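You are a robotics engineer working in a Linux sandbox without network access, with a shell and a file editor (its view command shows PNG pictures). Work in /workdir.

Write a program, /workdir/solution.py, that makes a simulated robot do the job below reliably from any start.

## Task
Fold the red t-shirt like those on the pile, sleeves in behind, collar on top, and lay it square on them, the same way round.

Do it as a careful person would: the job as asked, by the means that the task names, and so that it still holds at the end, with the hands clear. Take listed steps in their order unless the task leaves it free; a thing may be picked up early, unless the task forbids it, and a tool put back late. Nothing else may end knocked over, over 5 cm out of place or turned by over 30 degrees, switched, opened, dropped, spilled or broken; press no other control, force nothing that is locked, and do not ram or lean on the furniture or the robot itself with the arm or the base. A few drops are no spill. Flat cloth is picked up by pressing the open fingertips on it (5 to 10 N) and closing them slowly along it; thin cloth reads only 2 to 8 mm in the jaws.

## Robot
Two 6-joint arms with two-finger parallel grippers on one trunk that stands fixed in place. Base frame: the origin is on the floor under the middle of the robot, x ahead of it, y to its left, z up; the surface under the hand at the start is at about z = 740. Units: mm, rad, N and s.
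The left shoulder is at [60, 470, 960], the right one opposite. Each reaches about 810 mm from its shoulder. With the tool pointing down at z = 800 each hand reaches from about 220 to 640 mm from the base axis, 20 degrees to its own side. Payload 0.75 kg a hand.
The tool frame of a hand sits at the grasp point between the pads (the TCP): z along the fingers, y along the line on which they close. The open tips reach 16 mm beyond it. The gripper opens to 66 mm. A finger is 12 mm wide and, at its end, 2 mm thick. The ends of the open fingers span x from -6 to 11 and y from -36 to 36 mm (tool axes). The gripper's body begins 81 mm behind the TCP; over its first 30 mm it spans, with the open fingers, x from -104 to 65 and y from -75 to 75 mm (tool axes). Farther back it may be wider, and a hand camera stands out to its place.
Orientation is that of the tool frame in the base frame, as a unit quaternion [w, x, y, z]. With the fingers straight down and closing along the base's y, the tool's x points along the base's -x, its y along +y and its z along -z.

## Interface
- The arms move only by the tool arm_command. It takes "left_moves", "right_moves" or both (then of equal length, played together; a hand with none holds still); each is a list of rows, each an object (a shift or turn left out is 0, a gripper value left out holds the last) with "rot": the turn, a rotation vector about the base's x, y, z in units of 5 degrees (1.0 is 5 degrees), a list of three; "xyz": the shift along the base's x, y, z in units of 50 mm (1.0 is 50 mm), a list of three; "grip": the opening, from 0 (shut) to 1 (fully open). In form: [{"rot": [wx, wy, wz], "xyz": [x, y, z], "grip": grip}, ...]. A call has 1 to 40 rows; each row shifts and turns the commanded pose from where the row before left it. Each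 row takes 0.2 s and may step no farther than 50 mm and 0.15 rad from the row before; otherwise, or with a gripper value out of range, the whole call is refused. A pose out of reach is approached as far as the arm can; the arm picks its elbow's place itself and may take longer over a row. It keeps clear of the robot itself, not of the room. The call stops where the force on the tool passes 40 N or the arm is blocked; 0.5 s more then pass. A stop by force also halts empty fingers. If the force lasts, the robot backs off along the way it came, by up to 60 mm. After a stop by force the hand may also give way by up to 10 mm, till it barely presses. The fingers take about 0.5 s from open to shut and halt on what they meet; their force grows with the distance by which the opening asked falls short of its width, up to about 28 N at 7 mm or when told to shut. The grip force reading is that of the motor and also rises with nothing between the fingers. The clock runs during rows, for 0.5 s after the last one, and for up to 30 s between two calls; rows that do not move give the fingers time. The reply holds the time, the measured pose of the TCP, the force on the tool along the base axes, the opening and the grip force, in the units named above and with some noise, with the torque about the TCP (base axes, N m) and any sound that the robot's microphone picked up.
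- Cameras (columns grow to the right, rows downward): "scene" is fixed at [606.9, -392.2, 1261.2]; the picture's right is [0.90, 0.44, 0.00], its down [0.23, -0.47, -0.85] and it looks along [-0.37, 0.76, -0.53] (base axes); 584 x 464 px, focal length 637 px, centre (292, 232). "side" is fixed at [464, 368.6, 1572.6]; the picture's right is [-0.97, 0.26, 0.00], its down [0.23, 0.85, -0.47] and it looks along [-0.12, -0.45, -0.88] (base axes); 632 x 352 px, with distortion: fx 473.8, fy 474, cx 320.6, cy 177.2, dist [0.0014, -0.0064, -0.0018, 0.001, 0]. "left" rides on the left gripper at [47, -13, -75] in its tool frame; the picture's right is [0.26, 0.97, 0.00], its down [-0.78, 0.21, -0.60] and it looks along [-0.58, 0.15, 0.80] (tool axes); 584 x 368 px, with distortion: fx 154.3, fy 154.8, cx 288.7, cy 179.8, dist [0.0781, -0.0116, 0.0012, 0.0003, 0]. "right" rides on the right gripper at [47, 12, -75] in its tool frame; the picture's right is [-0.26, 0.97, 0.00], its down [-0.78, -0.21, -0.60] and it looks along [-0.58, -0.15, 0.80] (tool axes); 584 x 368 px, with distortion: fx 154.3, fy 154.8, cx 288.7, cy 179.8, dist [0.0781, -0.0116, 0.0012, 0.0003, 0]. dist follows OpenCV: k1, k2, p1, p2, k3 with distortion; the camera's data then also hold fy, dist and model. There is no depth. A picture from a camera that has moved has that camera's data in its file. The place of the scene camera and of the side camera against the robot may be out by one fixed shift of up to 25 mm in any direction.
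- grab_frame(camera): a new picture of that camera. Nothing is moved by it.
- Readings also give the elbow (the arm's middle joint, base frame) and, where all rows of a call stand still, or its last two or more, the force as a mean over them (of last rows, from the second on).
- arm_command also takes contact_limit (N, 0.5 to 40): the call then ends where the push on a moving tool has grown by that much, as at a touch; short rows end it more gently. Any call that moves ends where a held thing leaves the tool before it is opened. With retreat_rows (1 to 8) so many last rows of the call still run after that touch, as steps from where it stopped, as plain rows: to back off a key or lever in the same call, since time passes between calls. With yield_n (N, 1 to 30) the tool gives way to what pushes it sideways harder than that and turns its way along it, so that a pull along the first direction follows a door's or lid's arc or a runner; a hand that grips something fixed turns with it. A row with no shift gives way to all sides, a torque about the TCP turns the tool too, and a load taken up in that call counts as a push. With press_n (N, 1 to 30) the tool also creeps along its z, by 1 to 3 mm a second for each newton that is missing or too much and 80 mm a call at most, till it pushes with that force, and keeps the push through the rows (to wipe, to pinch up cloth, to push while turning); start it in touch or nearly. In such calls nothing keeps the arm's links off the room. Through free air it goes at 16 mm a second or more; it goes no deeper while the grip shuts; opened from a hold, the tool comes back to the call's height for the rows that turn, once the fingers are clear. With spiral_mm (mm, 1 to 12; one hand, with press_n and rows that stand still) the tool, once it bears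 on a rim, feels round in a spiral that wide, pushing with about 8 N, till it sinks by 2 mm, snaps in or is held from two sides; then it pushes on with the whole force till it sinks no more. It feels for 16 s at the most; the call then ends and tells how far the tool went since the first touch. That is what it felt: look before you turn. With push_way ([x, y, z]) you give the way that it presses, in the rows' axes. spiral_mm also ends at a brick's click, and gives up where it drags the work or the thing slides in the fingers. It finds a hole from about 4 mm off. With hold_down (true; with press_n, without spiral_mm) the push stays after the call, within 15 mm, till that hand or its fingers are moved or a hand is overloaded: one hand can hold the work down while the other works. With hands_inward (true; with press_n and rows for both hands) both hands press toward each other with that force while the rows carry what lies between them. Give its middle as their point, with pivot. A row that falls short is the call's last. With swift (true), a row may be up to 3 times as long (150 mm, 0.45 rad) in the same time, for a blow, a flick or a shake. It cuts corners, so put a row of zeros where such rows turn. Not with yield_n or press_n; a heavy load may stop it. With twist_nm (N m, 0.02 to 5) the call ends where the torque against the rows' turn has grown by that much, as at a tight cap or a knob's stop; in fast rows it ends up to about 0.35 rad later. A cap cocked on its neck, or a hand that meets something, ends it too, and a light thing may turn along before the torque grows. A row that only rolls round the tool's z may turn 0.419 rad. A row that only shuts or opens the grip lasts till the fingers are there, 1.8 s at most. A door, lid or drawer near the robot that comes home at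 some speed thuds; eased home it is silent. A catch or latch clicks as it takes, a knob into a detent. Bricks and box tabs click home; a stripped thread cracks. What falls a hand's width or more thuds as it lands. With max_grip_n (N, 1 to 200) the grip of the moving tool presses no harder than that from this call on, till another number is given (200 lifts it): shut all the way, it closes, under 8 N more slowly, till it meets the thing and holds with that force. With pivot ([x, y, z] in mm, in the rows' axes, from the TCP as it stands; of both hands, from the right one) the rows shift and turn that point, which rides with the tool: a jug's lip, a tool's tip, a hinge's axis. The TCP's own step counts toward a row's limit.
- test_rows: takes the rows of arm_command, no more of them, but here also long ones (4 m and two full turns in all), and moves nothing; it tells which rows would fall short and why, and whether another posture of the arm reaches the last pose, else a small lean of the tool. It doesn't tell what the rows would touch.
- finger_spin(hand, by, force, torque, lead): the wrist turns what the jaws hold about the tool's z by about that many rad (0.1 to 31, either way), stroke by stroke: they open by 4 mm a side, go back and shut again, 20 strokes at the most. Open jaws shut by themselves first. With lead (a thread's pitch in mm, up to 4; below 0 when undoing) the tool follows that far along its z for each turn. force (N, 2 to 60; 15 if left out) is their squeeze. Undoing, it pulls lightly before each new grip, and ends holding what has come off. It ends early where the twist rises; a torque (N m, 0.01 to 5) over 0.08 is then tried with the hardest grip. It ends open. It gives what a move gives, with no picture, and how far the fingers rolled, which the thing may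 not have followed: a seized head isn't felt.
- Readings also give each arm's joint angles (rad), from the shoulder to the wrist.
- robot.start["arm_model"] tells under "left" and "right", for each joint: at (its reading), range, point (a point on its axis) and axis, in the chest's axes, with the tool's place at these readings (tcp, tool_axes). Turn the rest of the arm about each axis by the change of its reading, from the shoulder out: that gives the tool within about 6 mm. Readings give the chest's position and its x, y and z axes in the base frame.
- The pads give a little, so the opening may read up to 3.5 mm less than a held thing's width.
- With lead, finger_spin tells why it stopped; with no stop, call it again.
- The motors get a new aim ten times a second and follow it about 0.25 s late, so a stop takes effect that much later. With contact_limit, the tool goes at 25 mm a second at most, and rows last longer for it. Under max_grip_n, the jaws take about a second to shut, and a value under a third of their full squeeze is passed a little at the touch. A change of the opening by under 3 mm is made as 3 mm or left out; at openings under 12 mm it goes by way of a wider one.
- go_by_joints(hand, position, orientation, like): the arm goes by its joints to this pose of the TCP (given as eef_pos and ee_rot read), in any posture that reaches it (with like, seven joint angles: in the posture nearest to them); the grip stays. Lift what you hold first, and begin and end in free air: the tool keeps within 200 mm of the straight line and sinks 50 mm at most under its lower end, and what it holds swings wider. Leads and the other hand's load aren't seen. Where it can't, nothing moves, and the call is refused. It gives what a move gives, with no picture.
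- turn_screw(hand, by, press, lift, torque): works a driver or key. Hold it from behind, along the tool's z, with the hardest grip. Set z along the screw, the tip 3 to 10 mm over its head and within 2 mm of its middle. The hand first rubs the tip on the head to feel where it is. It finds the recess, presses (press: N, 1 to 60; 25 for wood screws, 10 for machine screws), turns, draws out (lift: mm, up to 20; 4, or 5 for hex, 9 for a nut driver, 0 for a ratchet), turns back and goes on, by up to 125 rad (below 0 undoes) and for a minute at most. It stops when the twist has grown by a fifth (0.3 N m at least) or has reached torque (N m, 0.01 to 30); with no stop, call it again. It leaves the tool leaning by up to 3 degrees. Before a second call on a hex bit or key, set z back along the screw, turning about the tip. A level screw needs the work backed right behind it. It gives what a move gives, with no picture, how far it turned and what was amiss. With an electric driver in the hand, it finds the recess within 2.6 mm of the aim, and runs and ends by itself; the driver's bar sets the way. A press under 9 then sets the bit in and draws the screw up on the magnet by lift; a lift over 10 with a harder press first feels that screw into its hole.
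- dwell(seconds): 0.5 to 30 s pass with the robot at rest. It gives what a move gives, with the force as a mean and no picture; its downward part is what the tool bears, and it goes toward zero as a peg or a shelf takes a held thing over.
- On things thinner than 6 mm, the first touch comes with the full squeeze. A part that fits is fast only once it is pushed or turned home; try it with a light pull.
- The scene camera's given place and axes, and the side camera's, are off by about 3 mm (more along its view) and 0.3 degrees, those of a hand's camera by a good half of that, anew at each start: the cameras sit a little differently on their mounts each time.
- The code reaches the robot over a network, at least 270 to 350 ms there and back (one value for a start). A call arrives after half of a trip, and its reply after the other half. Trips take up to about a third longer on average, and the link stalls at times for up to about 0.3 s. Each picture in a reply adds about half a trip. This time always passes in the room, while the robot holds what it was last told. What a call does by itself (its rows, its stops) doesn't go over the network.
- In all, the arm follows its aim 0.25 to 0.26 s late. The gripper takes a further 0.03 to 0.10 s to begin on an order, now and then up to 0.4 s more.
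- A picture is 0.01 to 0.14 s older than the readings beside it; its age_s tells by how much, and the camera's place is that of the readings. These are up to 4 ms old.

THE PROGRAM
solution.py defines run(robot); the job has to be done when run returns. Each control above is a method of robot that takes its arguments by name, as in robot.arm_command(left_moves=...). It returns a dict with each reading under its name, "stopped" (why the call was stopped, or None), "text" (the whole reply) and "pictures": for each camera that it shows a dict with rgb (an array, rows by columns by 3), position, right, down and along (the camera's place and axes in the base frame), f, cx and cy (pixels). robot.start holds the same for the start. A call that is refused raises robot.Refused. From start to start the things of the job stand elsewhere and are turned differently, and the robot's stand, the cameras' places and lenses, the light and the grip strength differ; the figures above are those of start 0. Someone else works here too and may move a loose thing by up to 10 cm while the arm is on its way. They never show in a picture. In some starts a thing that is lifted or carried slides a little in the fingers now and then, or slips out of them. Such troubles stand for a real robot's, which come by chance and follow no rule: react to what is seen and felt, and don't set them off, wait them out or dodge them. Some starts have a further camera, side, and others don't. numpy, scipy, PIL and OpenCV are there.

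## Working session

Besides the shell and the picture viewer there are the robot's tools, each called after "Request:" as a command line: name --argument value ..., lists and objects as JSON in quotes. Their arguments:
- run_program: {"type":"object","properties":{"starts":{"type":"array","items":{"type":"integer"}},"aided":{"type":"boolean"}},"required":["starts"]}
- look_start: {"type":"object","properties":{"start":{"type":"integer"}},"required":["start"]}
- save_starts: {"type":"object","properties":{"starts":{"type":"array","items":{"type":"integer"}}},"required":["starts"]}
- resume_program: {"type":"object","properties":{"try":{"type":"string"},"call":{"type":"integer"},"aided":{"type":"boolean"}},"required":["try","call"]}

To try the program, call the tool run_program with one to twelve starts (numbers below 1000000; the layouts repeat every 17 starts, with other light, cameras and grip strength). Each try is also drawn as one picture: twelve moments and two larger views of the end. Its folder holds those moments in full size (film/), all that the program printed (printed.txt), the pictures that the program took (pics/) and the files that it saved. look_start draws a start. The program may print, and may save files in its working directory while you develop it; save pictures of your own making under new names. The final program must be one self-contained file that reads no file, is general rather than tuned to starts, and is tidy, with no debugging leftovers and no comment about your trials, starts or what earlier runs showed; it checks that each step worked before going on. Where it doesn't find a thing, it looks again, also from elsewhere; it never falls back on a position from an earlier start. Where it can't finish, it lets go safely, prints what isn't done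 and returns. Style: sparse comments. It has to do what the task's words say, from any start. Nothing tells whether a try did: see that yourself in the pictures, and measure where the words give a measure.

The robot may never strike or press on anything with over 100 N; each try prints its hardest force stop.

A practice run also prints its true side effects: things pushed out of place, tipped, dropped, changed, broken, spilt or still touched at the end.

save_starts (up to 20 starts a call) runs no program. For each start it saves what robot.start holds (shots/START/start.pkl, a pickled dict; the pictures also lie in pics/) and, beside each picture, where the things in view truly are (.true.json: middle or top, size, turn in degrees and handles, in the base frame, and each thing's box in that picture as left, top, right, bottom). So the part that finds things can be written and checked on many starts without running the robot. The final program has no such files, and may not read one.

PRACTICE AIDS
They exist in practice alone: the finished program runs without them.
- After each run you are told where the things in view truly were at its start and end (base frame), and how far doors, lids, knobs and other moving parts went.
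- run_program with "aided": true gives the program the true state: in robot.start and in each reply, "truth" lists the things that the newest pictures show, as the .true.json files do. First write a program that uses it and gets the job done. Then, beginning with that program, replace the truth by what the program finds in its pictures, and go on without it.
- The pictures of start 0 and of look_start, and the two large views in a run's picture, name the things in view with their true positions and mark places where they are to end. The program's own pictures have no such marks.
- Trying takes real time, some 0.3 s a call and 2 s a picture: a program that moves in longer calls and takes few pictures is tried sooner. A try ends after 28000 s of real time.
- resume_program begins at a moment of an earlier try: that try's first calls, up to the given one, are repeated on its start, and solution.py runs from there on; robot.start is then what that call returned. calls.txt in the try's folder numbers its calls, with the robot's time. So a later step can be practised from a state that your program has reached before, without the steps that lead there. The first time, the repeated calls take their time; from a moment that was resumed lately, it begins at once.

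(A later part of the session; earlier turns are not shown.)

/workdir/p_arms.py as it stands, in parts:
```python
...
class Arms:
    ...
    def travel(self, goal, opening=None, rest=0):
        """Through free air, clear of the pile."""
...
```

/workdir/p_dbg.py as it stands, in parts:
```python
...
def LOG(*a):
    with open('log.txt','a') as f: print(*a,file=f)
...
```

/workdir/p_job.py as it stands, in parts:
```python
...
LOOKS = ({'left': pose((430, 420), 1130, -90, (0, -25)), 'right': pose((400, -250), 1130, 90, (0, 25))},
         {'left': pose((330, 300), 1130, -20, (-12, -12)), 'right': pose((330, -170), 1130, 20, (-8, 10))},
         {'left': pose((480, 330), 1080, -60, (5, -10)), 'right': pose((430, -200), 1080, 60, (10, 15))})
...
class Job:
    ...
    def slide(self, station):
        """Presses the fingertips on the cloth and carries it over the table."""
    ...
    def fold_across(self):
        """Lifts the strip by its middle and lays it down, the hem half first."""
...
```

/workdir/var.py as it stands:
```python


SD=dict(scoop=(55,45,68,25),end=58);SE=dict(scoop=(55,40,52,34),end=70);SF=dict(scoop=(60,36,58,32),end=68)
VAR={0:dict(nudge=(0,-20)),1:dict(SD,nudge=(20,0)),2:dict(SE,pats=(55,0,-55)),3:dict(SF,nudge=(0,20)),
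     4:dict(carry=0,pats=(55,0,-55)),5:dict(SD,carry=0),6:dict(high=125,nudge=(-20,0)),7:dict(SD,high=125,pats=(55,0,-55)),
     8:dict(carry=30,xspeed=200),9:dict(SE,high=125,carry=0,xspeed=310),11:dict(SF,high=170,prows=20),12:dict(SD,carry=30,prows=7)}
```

```bash
cd /workdir && sed -n '40,62p' runs/013_start8/calls.txt; cp solution.py sol_013.py; cat > solution.py <<'E'
E
cat p_head.py p_seg.py p_view.py p_shape.py p_eyes.py p_arms.py p_dbg.py var.py p_job.py > solution.py; cat >> solution.py <<'E'


def run(robot):
    job=Job(robot);A=job.arms
    ac=robot.arm_command
    class R:
        Refused=robot.Refused;start=robot.start;dwell=robot.dwell;grab_frame=robot.grab_frame
        def arm_command(s,**k):
            r=ac(**k);LOG('TEXT',{a:(len(b) if 'moves' in a else b) for a,b in k.items()},r['text'][:900].replace('\n',' | '),list(r));return r
    A.robot=R()
    job.shirt=np.array([420.2,75.4,92.3,3.8,92.,98.1,100.9,92.9,90.8,96.2]);job.folds=2
    job.disturbed=lambda:False
    def loc(e=None,f=0):
        A.travel(LOOKS[0],0.,4);job.shirt=np.array([470.8,65.3,4.,5.8,94.4,94.6,98.2,88.6,92.,99.7])
    job.locate_shirt=loc
    job.slide(np.array([465.,60,0]))
    job.fold_across()
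E
```

```text
40 76.1 s arm_command
41 77.8 s arm_command
42 79.4 s arm_command
43 82.8 s arm_command
44 83.2 s grab_frame
45 83.7 s grab_frame
46 84.3 s grab_frame
47 85.1 s grab_frame
48 90.3 s arm_command
49 90.6 s grab_frame
50 92.7 s arm_command
51 96.8 s arm_command
52 98.6 s arm_command
53 104.3 s arm_command
54 104.6 s grab_frame
55 105.1 s grab_frame
56 105.7 s grab_frame
57 106.4 s grab_frame
58 112.8 s arm_command
59 113.1 s grab_frame
60 114.8 s arm_command
61 117.1 s arm_command
62 121.8 s arm_command
```

Request:
resume_program --try "013_start8" --call 47

```text
start 8: the program ran to its end; ended at 139 s after 13 calls; force stops 0; side effects: none; picture: runs/014_start8/film.png
truly, at the start (base frame, mm): red t-shirt middle [514.0, 132.0, 742.0], its own corners (two of the hem, then the upper outer ends) [[226.0, 266.0, 742.0], [290.0, -93.0, 743.0], [687.0, -117.0, 743.0], [591.0, 424.0, 743.0]], the middle of its top edge [735.0, 170.0, 742.0], 100% lying open; folded red t-shirt middle [398.0, 556.0, 771.0], turned -89.0 degrees
truly, at the end (base frame, mm): red t-shirt middle [384.0, 31.0, 752.0], its own corners (two of the hem, then the upper outer ends) [[491.0, 101.0, 749.0], [497.0, 19.0, 752.0], [438.0, 47.0, 753.0], [440.0, 2.0, 753.0]], the middle of its top edge [505.0, 8.0, 752.0], 29% lying open; folded red t-shirt middle [398.0, 556.0, 771.0], turned -89.0 degrees; folded red t-shirt middle [407.0, 560.0, 750.0], turned -91.0 degrees
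```

```bash
cd /workdir; cat runs/014_start8/log.txt | cut -c1-1300 | head -24
```

```text
TEXT {'left_moves': 20, 'right_moves': 20} clock: 90.1 | left_eef_pos: [406.1, 197.8, 844.4] | left_ee_rot: [-0.013, -0.402, 0.915, 0.025] | left_ft_force: [-2.6, 3.5, 0.5] | left_torque: [0.11, 0.13, 0.0] | left_gripper_width: 33.1 | left_finger_force: 0.1 | left_joint angles: [0.667, 0.489, 0.0, 1.618, 0.0, 1.091, 1.496] | left_elbow: [212.0, 350.0, 1197.0] | right_eef_pos: [418.2, -46.2, 839.7] | right_ee_rot: [0.009, -0.419, 0.908, -0.015] | right_ft_force: [-2.5, -3.8, 1.5] | right_torque: [-0.09, 0.16, -0.04] | right_gripper_width: 33.1 | right_finger_force: 0.2 | right_joint angles: [0.881, 0.843, 0.0, 0.983, -0.037, 1.312, 0.026] | right_elbow: [228.1, -266.9, 1115.1] | left joints allow a turn about the tool's z of: [4.538, -1.571] | right joints allow a turn about the tool's z of: [2.967, -2.967] | chest position: [-0.1, -0.0, 959.8] | chest axes: [[1.0, 0.0, 0.0], [0.0, 1.0, 0.0], [0.0, 0.0, 1.0]] ['stopped', 'text', 'clock', 'left_eef_pos', 'left_ee_rot', 'left_ft_force', 'left_torque', 'left_gripper_width', 'left_finger_force', 'left_joint angles', 'left_elbow', 'right_eef_pos', 'right_ee_rot', 'right_ft_force', 'right_torque', 'right_gripper_width', 'right_finger_force', 'right_joint angles', 'right_elbow', "left joints allow a turn about the tool's z of", "right jo
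  slide        t=90.1 real=429  | l [406.1 197.8 844.4] e[-9.3  2.5 14.4] Fz 0.5 w 33.1 0.1 | r [418.2 -46.2 839.7] e[-6.8 -1.7  9.7] Fz 1.5 w 33.1 0.2
TEXT {'left_moves': 5, 'right_moves': 5} clock: 92.0 | left_eef_pos: [409.3, 194.7, 767.2] | left_ee_rot: [-0.01, -0.403, 0.915, 0.02] | left_ft_force: [1.8, -0.7, 1.4] | left_torque: [0.07, 0.12, 0.02] | left_gripper_width: 33.1 | left_finger_force: 0.0 | left_joint angles: [0.668, 0.644, 0.0, 1.646, -0.002, 0.897, 1.497] | left_elbow: [238.9, 328.9, 1164.0] | right_eef_pos: [419.1, -45.6, 761.2] | right_ee_rot: [0.013, -0.418, 0.908, -0.013] | right_ft_force: [0.1, -0.5, 3.0] | right_torque: [-0.07, 0.09, -0.02] | right_gripper_width: 33.1 | right_finger_force: 0.1 | right_joint angles: [0.881, 0.958, 0.0, 1.033, -0.038, 1.14, 0.033] | right_elbow: [237.9, -253.9, 1084.2] | left joints allow a turn about the tool's z of: [4.538, -1.571] | right joints allow a turn about the tool's z of: [2.967, -2.967] | chest position: [-0.1, -0.0, 959.8] | chest axes: [[1.0, 0.0, 0.0], [0.0, 1.0, 0.0], [0.0, 0.0, 1.0]] ['stopped', 'text', 'clock', 'left_eef_pos', 'left_ee_rot', 'left_ft_force', 'left_torque', 'left_gripper_width', 'left_finger_force', 'left_joint angles', 'left_elbow', 'right_eef_pos', 'right_ee_rot', 'right_ft_force', 'right_torque', 'right_gripper_width', 'right_finger_force', 'right_joint angles', 'right_elbow', "left joints allow a turn about the tool's z of", "right join
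  slide        t=92.0 real=434  | l [409.3 194.7 767.2] e[-6.1 -0.6 17.2] Fz 1.4 w 33.1 0.0 | r [419.1 -45.6 761.2] e[-5.9 -1.1 11.2] Fz 3.0 w 33.1 0.1
TEXT {'left_moves': 18, 'right_moves': 18, 'press_n': 7, 'push_way': [0, 0, -1]} clock: 96.5 | left_eef_pos: [581.8, 52.6, 767.5] | left_ee_rot: [0.213, 0.403, 0.89, -0.034] | left_ft_force: [1.0, 0.0, 7.2] | left_torque: [0.07, 0.23, 0.02] | left_gripper_width: 32.8 | left_finger_force: 0.1 | left_joint angles: [0.688, 1.131, 0.0, 0.728, -0.059, 0.852, -0.133] | left_elbow: [289.0, 282.2, 1034.1] | right_eef_pos: [343.7, 66.8, 758.5] | right_ee_rot: [0.009, 0.403, 0.915, 0.025] | right_ft_force: [-3.6, -8.1, 9.2] | right_torque: [-0.23, 0.15, 0.06] | right_gripper_width: 33.1 | right_finger_force: 0.5 | right_joint angles: [1.089, 1.208, 0.0, 0.539, -0.016, 1.342, 1.923] | right_elbow: [200.0, -203.1, 1010.9] | left joints allow a turn about the tool's z of: [2.793, -3.142] | right joints allow a turn about the tool's z of: [1.047, -4.887] | chest position: [-0.3, -0.0, 959.8] | chest axes: [[1.0, 0.0, 0.0002], [0.0, 1.0, 0.0], [-0.0002, 0.0, 1.0]] ['stopped', 'text', 'clock', 'left_eef_pos', 'left_ee_rot', 'left_ft_force', 'left_torque', 'left_gripper_width', 'left_finger_force', 'left_joint angles', 'left_elbow', 'right_eef_pos', 'right_ee_rot', 'right_ft_force', 'right_torque', 'right_gripper_width', 'right_finger_force', 'right_joint angles', 'right_elbow', "left joints allo
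  slide        t=96.5 real=479  | l [581.8  52.6 767.5] e[-2.8  2.3 17.5] Fz 7.2 w 32.8 0.1 | r [343.7  66.8 758.5] e[-1.7 -2.9  8.5] Fz 9.2 w 33.1 0.5
TEXT {'left_moves': 5, 'right_moves': 5} clock: 98.4 | left_eef_pos: [570.6, 58.7, 814.4] | left_ee_rot: [0.185, 0.407, 0.894, -0.027] | left_ft_force: [-2.6, 1.6, -3.5] | left_torque: [-0.06, -0.11, 0.0] | left_gripper_width: 33.1 | left_finger_force: 0.0 | left_joint angles: [0.691, 1.04, 0.0, 0.735, -0.052, 0.995, -0.143] | left_elbow: [282.0, 286.2, 1061.1] | right_eef_pos: [336.0, 62.0, 809.0] | right_ee_rot: [0.007, 0.403, 0.915, 0.006] | right_ft_force: [0.3, 0.0, -2.5] | right_torque: [0.09, -0.03, -0.03] | right_gripper_width: 33.1 | right_finger_force: 0.0 | right_joint angles: [1.096, 1.138, 0.0, 0.508, -0.01, 1.482, 1.927] | right_elbow: [196.2, -205.9, 1031.9] | left joints allow a turn about the tool's z of: [2.793, -3.142] | right joints allow a turn about the tool's z of: [1.047, -4.887] | chest position: [-0.1, -0.0, 959.8] | chest axes: [[1.0, 0.0, 0.0], [0.0, 1.0, 0.0], [0.0, 0.0, 1.0]] ['stopped', 'text', 'clock', 'left_eef_pos', 'left_ee_rot', 'left_ft_force', 'left_torque', 'left_gripper_width', 'left_finger_force', 'left_joint angles', 'left_elbow', 'right_eef_pos', 'right_ee_rot', 'right_ft_force', 'right_torque', 'right_gripper_width', 'right_finger_force', 'right_joint angles', 'right_elbow', "left joints allow a turn about the tool's z of", "right joint
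  slide        t=98.4 real=492  | l [570.6  58.7 814.4] e[-14.    8.4 -25.6] Fz -3.5 w 33.1 0.0 | r [336.  62. 809.] e[ -9.4  -7.7 -31. ] Fz -2.5 w 33.1 0.0
TEXT {'left_moves': 24, 'right_moves': 24} clock: 104.0 | left_eef_pos: [429.3, 420.3, 1130.1] | left_ee_rot: [0.154, 0.69, 0.691, -0.155] | left_ft_force: [0.4, 0.2, -1.8] | left_mean force: [0.88, -0.34, -2.0] | left_torque: [0.05, -0.01, 0.02] | left_gripper_width: 0.0 | left_finger_force: 25.7 | left_joint angles: [-0.096, 0.058, 0.0, 1.33, 0.449, 1.78, -1.578] | left_elbow: [136.1, 477.1, 1256.0] | right_eef_pos: [399.6, -248.0, 1118.5] | right_ee_rot: [0.154, -0.688, 0.693, 0.152] | right_ft_force: [1.6, 0.4, -2.0] | right_mean force: [0.22, 0.79, -2.82] | right_torque: [-0.01, -0.13, -0.07] | right_gripper_width: 0.0 | right_finger_force: 26.0 | right_joint angles: [0.386, 0.03, 0.0, 1.403, 0.4, 1.534, -1.157] | right_elbow: [123.0, -443.9, 1258.1] | left joints allow a turn about the tool's z of: [1.396, -4.538] | right joints allow a turn about the tool's z of: [4.189, -1.745] | chest position: [-0.1, -0.0, 959.8] | chest axes: [[1.0, 0.0, 0.0], [0.0, 1.0, 0.0], [ ['stopped', 'text', 'clock', 'left_eef_pos', 'left_ee_rot', 'left_ft_force', 'left_mean force', 'left_torque', 'left_gripper_width', 'left_finger_force', 'left_joint angles', 'left_elbow', 'right_eef_pos', 'right_ee_rot', 'right_ft_force', 'right_mean force', 'right_torque', 'right_gripper_width', 'right_finger
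  loc          t=104.0 real=496  | l [ 429.3  420.3 1130.1] e[-0.7  0.3  0.1] Fz -1.8 w 0.0 25.7 | r [ 399.6 -248.  1118.5] e[ -0.4   2.  -11.5] Fz -2.0 w 0.0 26.0
TEXT {'left_moves': 26, 'right_moves': 26} clock: 110.3 | left_eef_pos: [464.8, 115.7, 834.0] | left_ee_rot: [0.146, 0.709, -0.678, 0.124] | left_ft_force: [-0.1, 0.8, 2.1] | left_torque: [0.09, 0.14, -0.07] | left_gripper_width: 57.7 | left_finger_force: 0.1 | left_joint angles: [0.6, 0.66, 0.0, 1.401, 0.417, 0.918, 1.986] | left_elbow: [251.1, 340.1, 1161.0] | right_eef_pos: [469.0, 16.3, 823.3] | right_ee_rot: [-0.145, 0.662, 0.727, 0.112] | right_ft_force: [-7.1, -7.1, 1.1] | right_torque: [-0.07, 0.06, 0.03] | right_gripper_width: 58.1 | right_finger_force: 0.0 | right_joint angles: [0.778, 1.093, 0.0, 0.595, 0.319, 1.251, 2.183] | right_elbow: [269.0, -264.0, 1044.9] | left joints allow a turn about the tool's z of: [5.061, -1.047] | right joints allow a turn about the tool's z of: [0.873, -5.236] | chest position: [-0.1, -0.0, 959.8] | chest axes: [[1.0, 0.0, 0.0], [0.0, 1.0, 0.0], [0.0, 0.0, 1.0]] ['stopped', 'text', 'clock', 'left_eef_pos', 'left_ee_rot', 'left_ft_force', 'left_torque', 'left_gripper_width', 'left_finger_force', 'left_joint angles', 'left_elbow', 'right_eef_pos', 'right_ee_rot', 'right_ft_force', 'right_torque', 'right_gripper_width', 'right_finger_force', 'right_joint angles', 'right_elbow', "left joints allow a turn about the tool's z of", "right joint
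  pinch        t=110.3 real=503  | l [464.8 115.7 834. ] e[-6.6  1.3  9. ] Fz 2.1 w 57.7 0.1 | r [469.   16.3 823.3] e[-9.1 -2.6 -1.7] Fz 1.1 w 58.1 0.0
TEXT {'left_moves': 4, 'right_moves': 4} clock: 112.0 | left_eef_pos: [466.8, 113.5, 763.8] | left_ee_rot: [0.144, 0.709, -0.678, 0.131] | left_ft_force: [1.6, -0.1, 5.4] | left_torque: [0.09, 0.15, -0.1] | left_gripper_width: 57.7 | left_finger_force: 0.1 | left_joint angles: [0.6, 0.792, 0.0, 1.421, 0.482, 0.768, 1.892] | left_elbow: [270.8, 326.0, 1127.9] | right_eef_pos: [472.6, 19.4, 760.8] | right_ee_rot: [-0.146, 0.663, 0.725, 0.116] | right_ft_force: [-0.3, -1.5, 9.9] | right_torque: [-0.13, 0.24, 0.09] | right_gripper_width: 58.1 | right_finger_force: 0.2 | right_joint angles: [0.777, 1.211, 0.0, 0.572, 0.333, 1.155, 2.152] | right_elbow: [274.7, -258.2, 1010.1] | left joints allow a turn about the tool's z of: [4.887, -1.047] | right joints allow a turn about the tool's z of: [0.0, 0.0] | chest position: [-0.3, -0.0, 959.8] | chest axes: [[1.0, 0.0, 0.0002], [0.0, 1.0, 0.0001], [-0.0002, -0.0001, 1.0]] ['stopped', 'text', 'clock', 'left_eef_pos', 'left_ee_rot', 'left_ft_force', 'left_torque', 'left_gripper_width', 'left_finger_force', 'left_joint angles', 'left_elbow', 'right_eef_pos', 'right_ee_rot', 'right_ft_force', 'right_torque', 'right_gripper_width', 'right_finger_force', 'right_joint angles', 'right_elbow', "left joints allow a turn about the tool's z of", "righ
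  pinch        t=112.0 real=510  | l [466.8 113.5 763.8] e[-4.6 -0.9 13.8] Fz 5.4 w 57.7 0.1 | r [472.6  19.4 760.8] e[-5.5  0.5 10.8] Fz 9.9 w 58.1 0.2
TEXT {'left_moves': 16, 'right_moves': 16, 'press_n': 6, 'push_way': [0, 0, -1]} clock: 121.6 | left_eef_pos: [467.0, 112.1, 763.6] | left_ee_rot: [0.148, 0.71, -0.676, 0.134] | left_ft_force: [-1.0, 0.0, 3.8] | left_torque: [0.0, -0.05, -0.01] | left_gripper_width: 13.3 | left_finger_force: 0.2 | left_joint angles: [0.6, 0.794, 0.0, 1.421, 0.494, 0.763, 1.887] | left_elbow: [271.0, 324.9, 1128.0] | right_eef_pos: [473.0, 19.7, 761.1] | right_ee_rot: [-0.148, 0.662, 0.726, 0.114] | right_ft_force: [4.9, 4.8, 2.8] | right_torque: [-0.11, 0.11, 0.04] | right_gripper_width: 8.6 | right_finger_force: 3.3 | right_joint angles: [0.775, 1.22, 0.0, 0.553, 0.335, 1.169, 2.152] | right_elbow: [276.0, -258.1, 1007.1] | left joints allow a turn about the tool's z of: [4.887, -1.047] | right joints allow a turn about the tool's z of: [0.873, -5.061] | chest position: [-0.2, -0.0, 959.8] | chest axes: [[1.0, 0.0, 0.0002], [0.0, 1.0, 0.0], [-0.0002, 0.0, 1.0]] | stopped in row 11 (right hand): the held thing left the tool; ['stopped', 'text', 'clock', 'left_eef_pos', 'left_ee_rot', 'left_ft_force', 'left_torque', 'left_gripper_width', 'left_finger_force', 'left_joint angles', 'left_elbow', 'right_eef_pos', 'right_ee_rot', 'right_ft_force', 'right_torque', 'right_gripper_width', 'right_finger_fo
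  pinch        t=121.6 real=611 stopped in row 11 (right hand): the held thing left the tool; the commanded pose is now the measured one | l [467.  112.1 763.6] e[-4.4 -2.3 16.8] Fz 3.8 w 13.3 0.2 | r [473.   19.7 761.1] e[-5.1  0.8 14.3] Fz 2.8 w 8.6 3.3
TEXT {'left_moves': 5, 'right_moves': 5, 'press_n': 6, 'push_way': [0, 0, -1]} clock: 124.6 | left_eef_pos: [470.0, 110.1, 763.2] | left_ee_rot: [0.147, 0.709, -0.675, 0.142] | left_ft_force: [-4.1, 3.4, 9.4] | left_torque: [0.01, 0.01, 0.0] | left_gripper_width: 5.9 | left_finger_force: 33.3 | left_joint angles: [0.599, 0.798, 0.0, 1.421, 0.508, 0.744, 1.873] | left_elbow: [272.1, 325.1, 1127.0] | right_eef_pos: [475.6, 23.0, 760.5] | right_ee_rot: [-0.15, 0.661, 0.724, 0.126] | right_ft_force: [-0.6, -0.3, 8.6] | right_torque: [-0.07, 0.07, -0.01] | right_gripper_width: 5.5 | right_finger_force: 32.7 | right_joint angles: [0.775, 1.223, 0.0, 0.553, 0.344, 1.143, 2.145] | right_elbow: [276.0, -258.1, 1005.9] | left joints allow a turn about the tool's z of: [4.887, -1.047] | right joints allow a turn about the tool's z of: [0.873, -5.061] | chest position: [-0.4, -0.0, 959.8] | chest axes: [[1.0, 0.0, 0.0003], [0.0, 1.0, 0.0001], [-0.0003, -0.0001, 1.0]] ['stopped', 'text', 'clock', 'left_eef_pos', 'left_ee_rot', 'left_ft_force', 'left_torque', 'left_gripper_width', 'left_finger_force', 'left_joint angles', 'left_elbow', 'right_eef_pos', 'right_ee_rot', 'right_ft_force', 'right_torque', 'right_gripper_width', 'right_finger_force', 'right_joint angles', 'right_elbow', "left joint
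  pinch        t=124.6 real=644  | l [470.  110.1 763.2] e[ 3.  -2.   0.6] Fz 9.4 w 5.9 33.3 | r [475.6  23.  760.5] e[2.6 3.3 0.4] Fz 8.6 w 5.5 32.7
TEXT {'left_moves': 17, 'right_moves': 17} clock: 128.9 | left_eef_pos: [298.1, 89.4, 791.6] | left_ee_rot: [-0.06, -0.684, 0.692, -0.223] | left_ft_force: [0.4, -1.0, 1.2] | left_torque: [0.1, 0.02, -0.03] | left_gripper_width: 5.5 | left_finger_force: 32.5 | left_joint angles: [1.002, 0.426, 0.0, 2.066, 0.126, 0.187, 2.443] | left_elbow: [156.1, 320.1, 1208.9] | right_eef_pos: [297.6, -5.4, 791.5] | right_ee_rot: [-0.061, 0.684, 0.692, 0.221] | right_ft_force: [0.8, 0.6, 2.5] | right_torque: [-0.15, -0.06, -0.01] | right_gripper_width: 5.1 | right_finger_force: 32.4 | right_joint angles: [1.107, 0.585, 0.0, 1.747, -0.061, 0.347, 2.717] | right_elbow: [157.1, -278.1, 1177.0] | left joints allow a turn about the tool's z of: [5.585, -0.698] | right joints allow a turn about the tool's z of: [0.349, -5.76] | chest position: [-0.1, -0.0, 959.8] | chest axes: [[1.0, 0.0, 0.0], [0.0, 1.0, 0.0], [0.0, 0.0, 1.0]] ['stopped', 'text', 'clock', 'left_eef_pos', 'left_ee_rot', 'left_ft_force', 'left_torque', 'left_gripper_width', 'left_finger_force', 'left_joint angles', 'left_elbow', 'right_eef_pos', 'right_ee_rot', 'right_ft_force', 'right_torque', 'right_gripper_width', 'right_finger_force', 'right_joint angles', 'right_elbow', "left joints allow a turn about the tool's z of", "right joi
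  fold_across  t=128.9 real=694  | l [298.1  89.4 791.6] e[ 3.1 -1.4 -0.4] Fz 1.2 w 5.5 32.5 | r [297.6  -5.4 791.5] e[ 2.6  5.4 -0.5] Fz 2.5 w 5.1 32.4
TEXT {'left_moves': 3, 'right_moves': 3} clock: 130.6 | left_eef_pos: [297.7, 89.4, 790.4] | left_ee_rot: [-0.061, -0.685, 0.692, -0.221] | left_ft_force: [0.5, 0.6, 1.1] | left_torque: [-0.04, -0.04, 0.03] | left_gripper_width: 26.5 | left_finger_force: 0.1 | left_joint angles: [1.002, 0.428, 0.0, 2.066, 0.138, 0.187, 2.433] | left_elbow: [156.1, 319.9, 1207.9] | right_eef_pos: [296.5, -7.6, 789.4] | right_ee_rot: [-0.06, 0.686, 0.691, 0.219] | right_ft_force: [1.5, 3.0, 0.6] | right_torque: [-0.05, 0.0, -0.02] | right_gripper_width: 26.1 | right_finger_force: 0.0 | right_joint angles: [1.107, 0.586, 0.0, 1.754, -0.061, 0.346, 2.721] | right_elbow: [157.1, -277.0, 1177.0] | left joints allow a turn about the tool's z of: [5.585, -0.698] | right joints allow a turn about the tool's z of: [0.349, -5.76] | chest position: [-0.1, -0.0, 959.8] | chest axes: [[1.0, 0.0, 0.0], [0.0, 1.0, 0.0], [0.0, 0.0, 1.0]] ['stopped', 'text', 'clock', 'left_eef_pos', 'left_ee_rot', 'left_ft_force', 'left_torque', 'left_gripper_width', 'left_finger_force', 'left_joint angles', 'left_elbow', 'right_eef_pos', 'right_ee_rot', 'right_ft_force', 'right_torque', 'right_gripper_width', 'right_finger_force', 'right_joint angles', 'right_elbow', "left joints allow a turn about the tool's z of", "right joints
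  let_go       t=130.6 real=712  | l [297.7  89.4 790.4] e[ 2.7 -1.4 -2.6] Fz 1.1 w 26.5 0.1 | r [296.5  -7.6 789.4] e[ 1.5  3.2 -3.6] Fz 0.6 w 26.1 0.0
TEXT {'left_moves': 4, 'right_moves': 4} clock: 132.2 | left_eef_pos: [294.2, 95.0, 844.4] | left_ee_rot: [-0.057, -0.688, 0.695, -0.201] | left_ft_force: [-1.6, 0.8, -3.8] | left_torque: [-0.11, -0.05, 0.01] | left_gripper_width: 26.5 | left_finger_force: 0.0 | left_joint angles: [1.002, 0.284, 0.0, 2.037, 0.068, 0.403, 2.506] | left_elbow: [135.9, 350.9, 1231.2] | right_eef_pos: [293.7, -14.0, 837.1] | right_ee_rot: [-0.054, 0.688, 0.695, 0.2] | right_ft_force: [-1.1, -0.8, -3.8] | right_torque: [0.1, -0.04, 0.05] | right_gripper_width: 26.1 | right_finger_force: 0.1 | right_joint angles: [1.105, 0.478, 0.0, 1.733, -0.044, 0.513, 2.698] | right_elbow: [145.9, -298.9, 1199.1] | left joints allow a turn about the tool's z of: [5.585, -0.524] | right joints allow a turn about the tool's z of: [0.349, -5.76] | chest position: [-0.1, -0.0, 959.8] | chest axes: [[1.0, 0.0, 0.0], [0.0, 1.0, 0.0], [0.0, 0.0, 1.0]] ['stopped', 'text', 'clock', 'left_eef_pos', 'left_ee_rot', 'left_ft_force', 'left_torque', 'left_gripper_width', 'left_finger_force', 'left_joint angles', 'left_elbow', 'right_eef_pos', 'right_ee_rot', 'right_ft_force', 'right_torque', 'right_gripper_width', 'right_finger_force', 'right_joint angles', 'right_elbow', "left joints allow a turn about the tool's z of", "right jo
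  let_go       t=132.2 real=725  | l [294.2  95.  844.4] e[ -0.8   4.2 -18.6] Fz -3.8 w 26.5 0.0 | r [293.7 -14.  837.1] e[ -1.3  -3.2 -25.9] Fz -3.8 w 26.1 0.1
```

```bash
cd /workdir && cat > er.py <<'E'
import sys,re,glob,numpy as np,collections
np.set_printoptions(suppress=True,precision=0,linewidth=220)
run=int(sys.argv[1]);D=collections.OrderedDict()
for d in sorted(glob.glob(f'runs/{run:03d}_start*'),key=lambda d:int(d.split('start')[1])):
    if d.split('start')[1] in sys.argv[2:]: continue
    f=0;c=collections.Counter()
    for l in open(d+'/log.txt'):
        if l.startswith('SHIRT'): f=int(l.split()[2]);c=collections.Counter()
        if ' t=' in l and not l.split()[0] in('shoot','let_go'):
            n=l.split()[0];c[n]+=1
            for m in re.finditer(r'\| (\w) \[(.*?)\] e\[(.*?)\] Fz (\S+)',l):
                D.setdefault((f,n,c[n],m[1]),[]).append([*map(float,m[3].split()),float(m[2].split()[2]),float(m[4])])
for k,v in D.items():
    if len(v)>3: print(k,len(v),np.mean(v,0),np.std(v,0))
E
python3 er.py 13 2 3 5 8
```

```text
(0, 'slide', 1, 'l') 8 [ -3.   2.  -1. 829.   0.] [2. 1. 2. 2. 1.]
(0, 'slide', 1, 'r') 8 [ -1.  -5.   4. 834.   1.] [1. 1. 1. 1. 0.]
(0, 'slide', 2, 'l') 8 [ -0.   1.   9. 759.   9.] [2. 1. 3. 3. 2.]
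(0, 'slide', 2, 'r') 8 [ -0.  -2.   9. 759.   6.] [1. 1. 2. 2. 2.]
(0, 'slide', 3, 'l') 8 [  8.   1.   8. 758.  13.] [1. 1. 1. 1. 1.]
(0, 'slide', 3, 'r') 8 [ -4.   1.   9. 759.   6.] [0. 1. 1. 1. 1.]
(0, 'slide', 4, 'l') 8 [ -6.   6. -11. 829.  -4.] [1. 1. 1. 1. 0.]
(0, 'slide', 4, 'r') 8 [ -7.  -6. -24. 816.  -2.] [1. 1. 2. 2. 1.]
(0, 'pinch', 1, 'l') 8 [  0.   1.   7. 832.   2.] [1. 1. 1. 1. 0.]
(0, 'pinch', 1, 'r') 8 [ -1.  -2.  11. 836.   2.] [1. 2. 1. 1. 0.]
(0, 'pinch', 2, 'l') 8 [  1.   1.   9. 759.   8.] [1. 1. 1. 1. 2.]
(0, 'pinch', 2, 'r') 8 [  0.  -2.  10. 760.   3.] [1. 1. 1. 1. 1.]
(0, 'pinch', 3, 'l') 8 [  1.   0.  11. 758.   9.] [1. 1. 1. 1. 1.]
(0, 'pinch', 3, 'r') 8 [  0.  -0.  12. 759.   8.] [1. 1. 1. 1. 1.]
(0, 'fold_side', 1, 'l') 8 [ -4.  -1.   3. 941.  -2.] [1. 2. 4. 4. 0.]
(0, 'fold_side', 1, 'r') 8 [ -3.   1.   2. 940.  -2.] [1. 1. 4. 4. 1.]
(0, 'fold_side', 2, 'l') 8 [ -3.   3.  -1. 775.  -3.] [2. 2. 4. 4. 0.]
(0, 'fold_side', 2, 'r') 8 [ -3.  -5.  -6. 770.  -2.] [2. 2. 3. 3. 0.]
(1, 'pinch', 1, 'l') 8 [ -1.   2.   7. 832.   2.] [3. 2. 4. 4. 1.]
(1, 'pinch', 1, 'r') 8 [ -2.  -4.   4. 829.   1.] [1. 2. 5. 5. 1.]
(1, 'pinch', 2, 'l') 8 [ -0.   2.  10. 760.   5.] [2. 2. 1. 1. 6.]
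(1, 'pinch', 2, 'r') 8 [  0.  -1.  10. 760.   4.] [2. 2. 1. 1. 3.]
(1, 'pinch', 3, 'l') 8 [  0.   1.  11. 758.   8.] [2. 2. 1. 1. 2.]
(1, 'pinch', 3, 'r') 8 [  1.  -0.  12. 758.   9.] [2. 1. 1. 1. 1.]
(1, 'fold_side', 1, 'l') 8 [  2.  -0.  -2. 936.  -1.] [2. 2. 4. 4. 0.]
(1, 'fold_side', 1, 'r') 8 [  2.   1.  -9. 929.  -1.] [2. 2. 4. 4. 1.]
(1, 'fold_side', 2, 'l') 8 [ -5.   0.   5. 781.   1.] [3. 2. 4. 4. 0.]
(1, 'fold_side', 2, 'r') 8 [ -5.  -1.   3. 779.   1.] [3. 1. 4. 4. 0.]
(2, 'slide', 1, 'l') 8 [ -1.   3.   8. 838.   2.] [2. 2. 4. 4. 0.]
(2, 'slide', 1, 'r') 8 [ -1.  -3.   4. 834.   1.] [2. 2. 4. 4. 1.]
(2, 'slide', 2, 'l') 8 [  2.  -0.  13. 763.   9.] [4. 2. 1. 1. 4.]
(2, 'slide', 2, 'r') 8 [  1.  -1.  11. 761.   6.] [2. 3. 1. 1. 4.]
(2, 'slide', 3, 'l') 8 [  3.   5.  14. 764.   9.] [3. 2. 3. 3. 1.]
(2, 'slide', 3, 'r') 8 [  4.  -4.  11. 761.  10.] [2. 2. 2. 2. 2.]
(2, 'slide', 4, 'l') 8 [ -6.   8. -31. 809.  -3.] [3. 2. 3. 3. 0.]
(2, 'slide', 4, 'r') 8 [ -3.  -9. -29. 811.  -3.] [1. 2. 2. 2. 0.]
(2, 'pinch', 1, 'l') 8 [ -0.   4.   6. 832.   2.] [4. 2. 2. 2. 1.]
(2, 'pinch', 1, 'r') 8 [ -1.  -5.   2. 827.   1.] [2. 3. 1. 1. 0.]
(2, 'pinch', 2, 'l') 8 [  1.   2.  10. 760.   3.] [2. 1. 2. 2. 2.]
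(2, 'pinch', 2, 'r') 8 [  1.  -2.  10. 760.   8.] [2. 2. 4. 4. 3.]
(2, 'pinch', 3, 'l') 8 [  3.  -0.  11. 758.   8.] [2. 1. 4. 4. 1.]
(2, 'pinch', 3, 'r') 8 [  1.   0.  13. 759.   8.] [2. 2. 4. 4. 2.]
(2, 'fold_across', 1, 'l') 8 [  3.   0.   8. 800.   2.] [3. 2. 4. 4. 0.]
(2, 'fold_across', 1, 'r') 8 [  1.  -1.   8. 800.   2.] [2. 3. 6. 6. 1.]
(3, 'scoop', 1, 'l') 8 [ -1.   3.   3. 860.   2.] [3. 2. 4. 4. 0.]
(3, 'scoop', 2, 'l') 8 [ -2.   3.   4. 784.   3.] [2. 1. 4. 5. 1.]
(3, 'scoop', 3, 'l') 8 [  1.   6.  -4. 776.   5.] [2. 3. 6. 6. 3.]
(3, 'scoop', 4, 'l') 8 [ -0.   4.  -6. 772.   2.] [3. 1. 5. 7. 2.]
(3, 'lay_on_pile', 1, 'l') 8 [ -0.  -1. -18. 922.  -4.] [ 3.  1.  7. 16.  1.]
(3, 'lay_on_pile', 2, 'l') 8 [  5.  -4.   4. 824.  12.] [5. 2. 6. 6. 9.]
(3, 'lay_on_pile', 3, 'l') 8 [ -3.  -3. -20. 870.  -3.] [3. 2. 7. 7. 1.]
(3, 'pat', 1, 'l') 8 [ -0.  -0. -14. 863.  -1.] [4. 2. 7. 7. 1.]
(3, 'pat', 2, 'l') 8 [  4.   1.   6. 808.  13.] [3. 2. 2. 2. 8.]
(3, 'pat', 3, 'l') 8 [ -3.   1. -17. 860.  -3.] [3. 2. 8. 8. 0.]
(3, 'pat', 4, 'l') 8 [  4.   1.   5. 807.  12.] [3. 2. 2. 2. 9.]
(3, 'pat', 5, 'l') 8 [ -3.  -0. -17. 860.  -3.] [4. 2. 8. 8. 1.]
```

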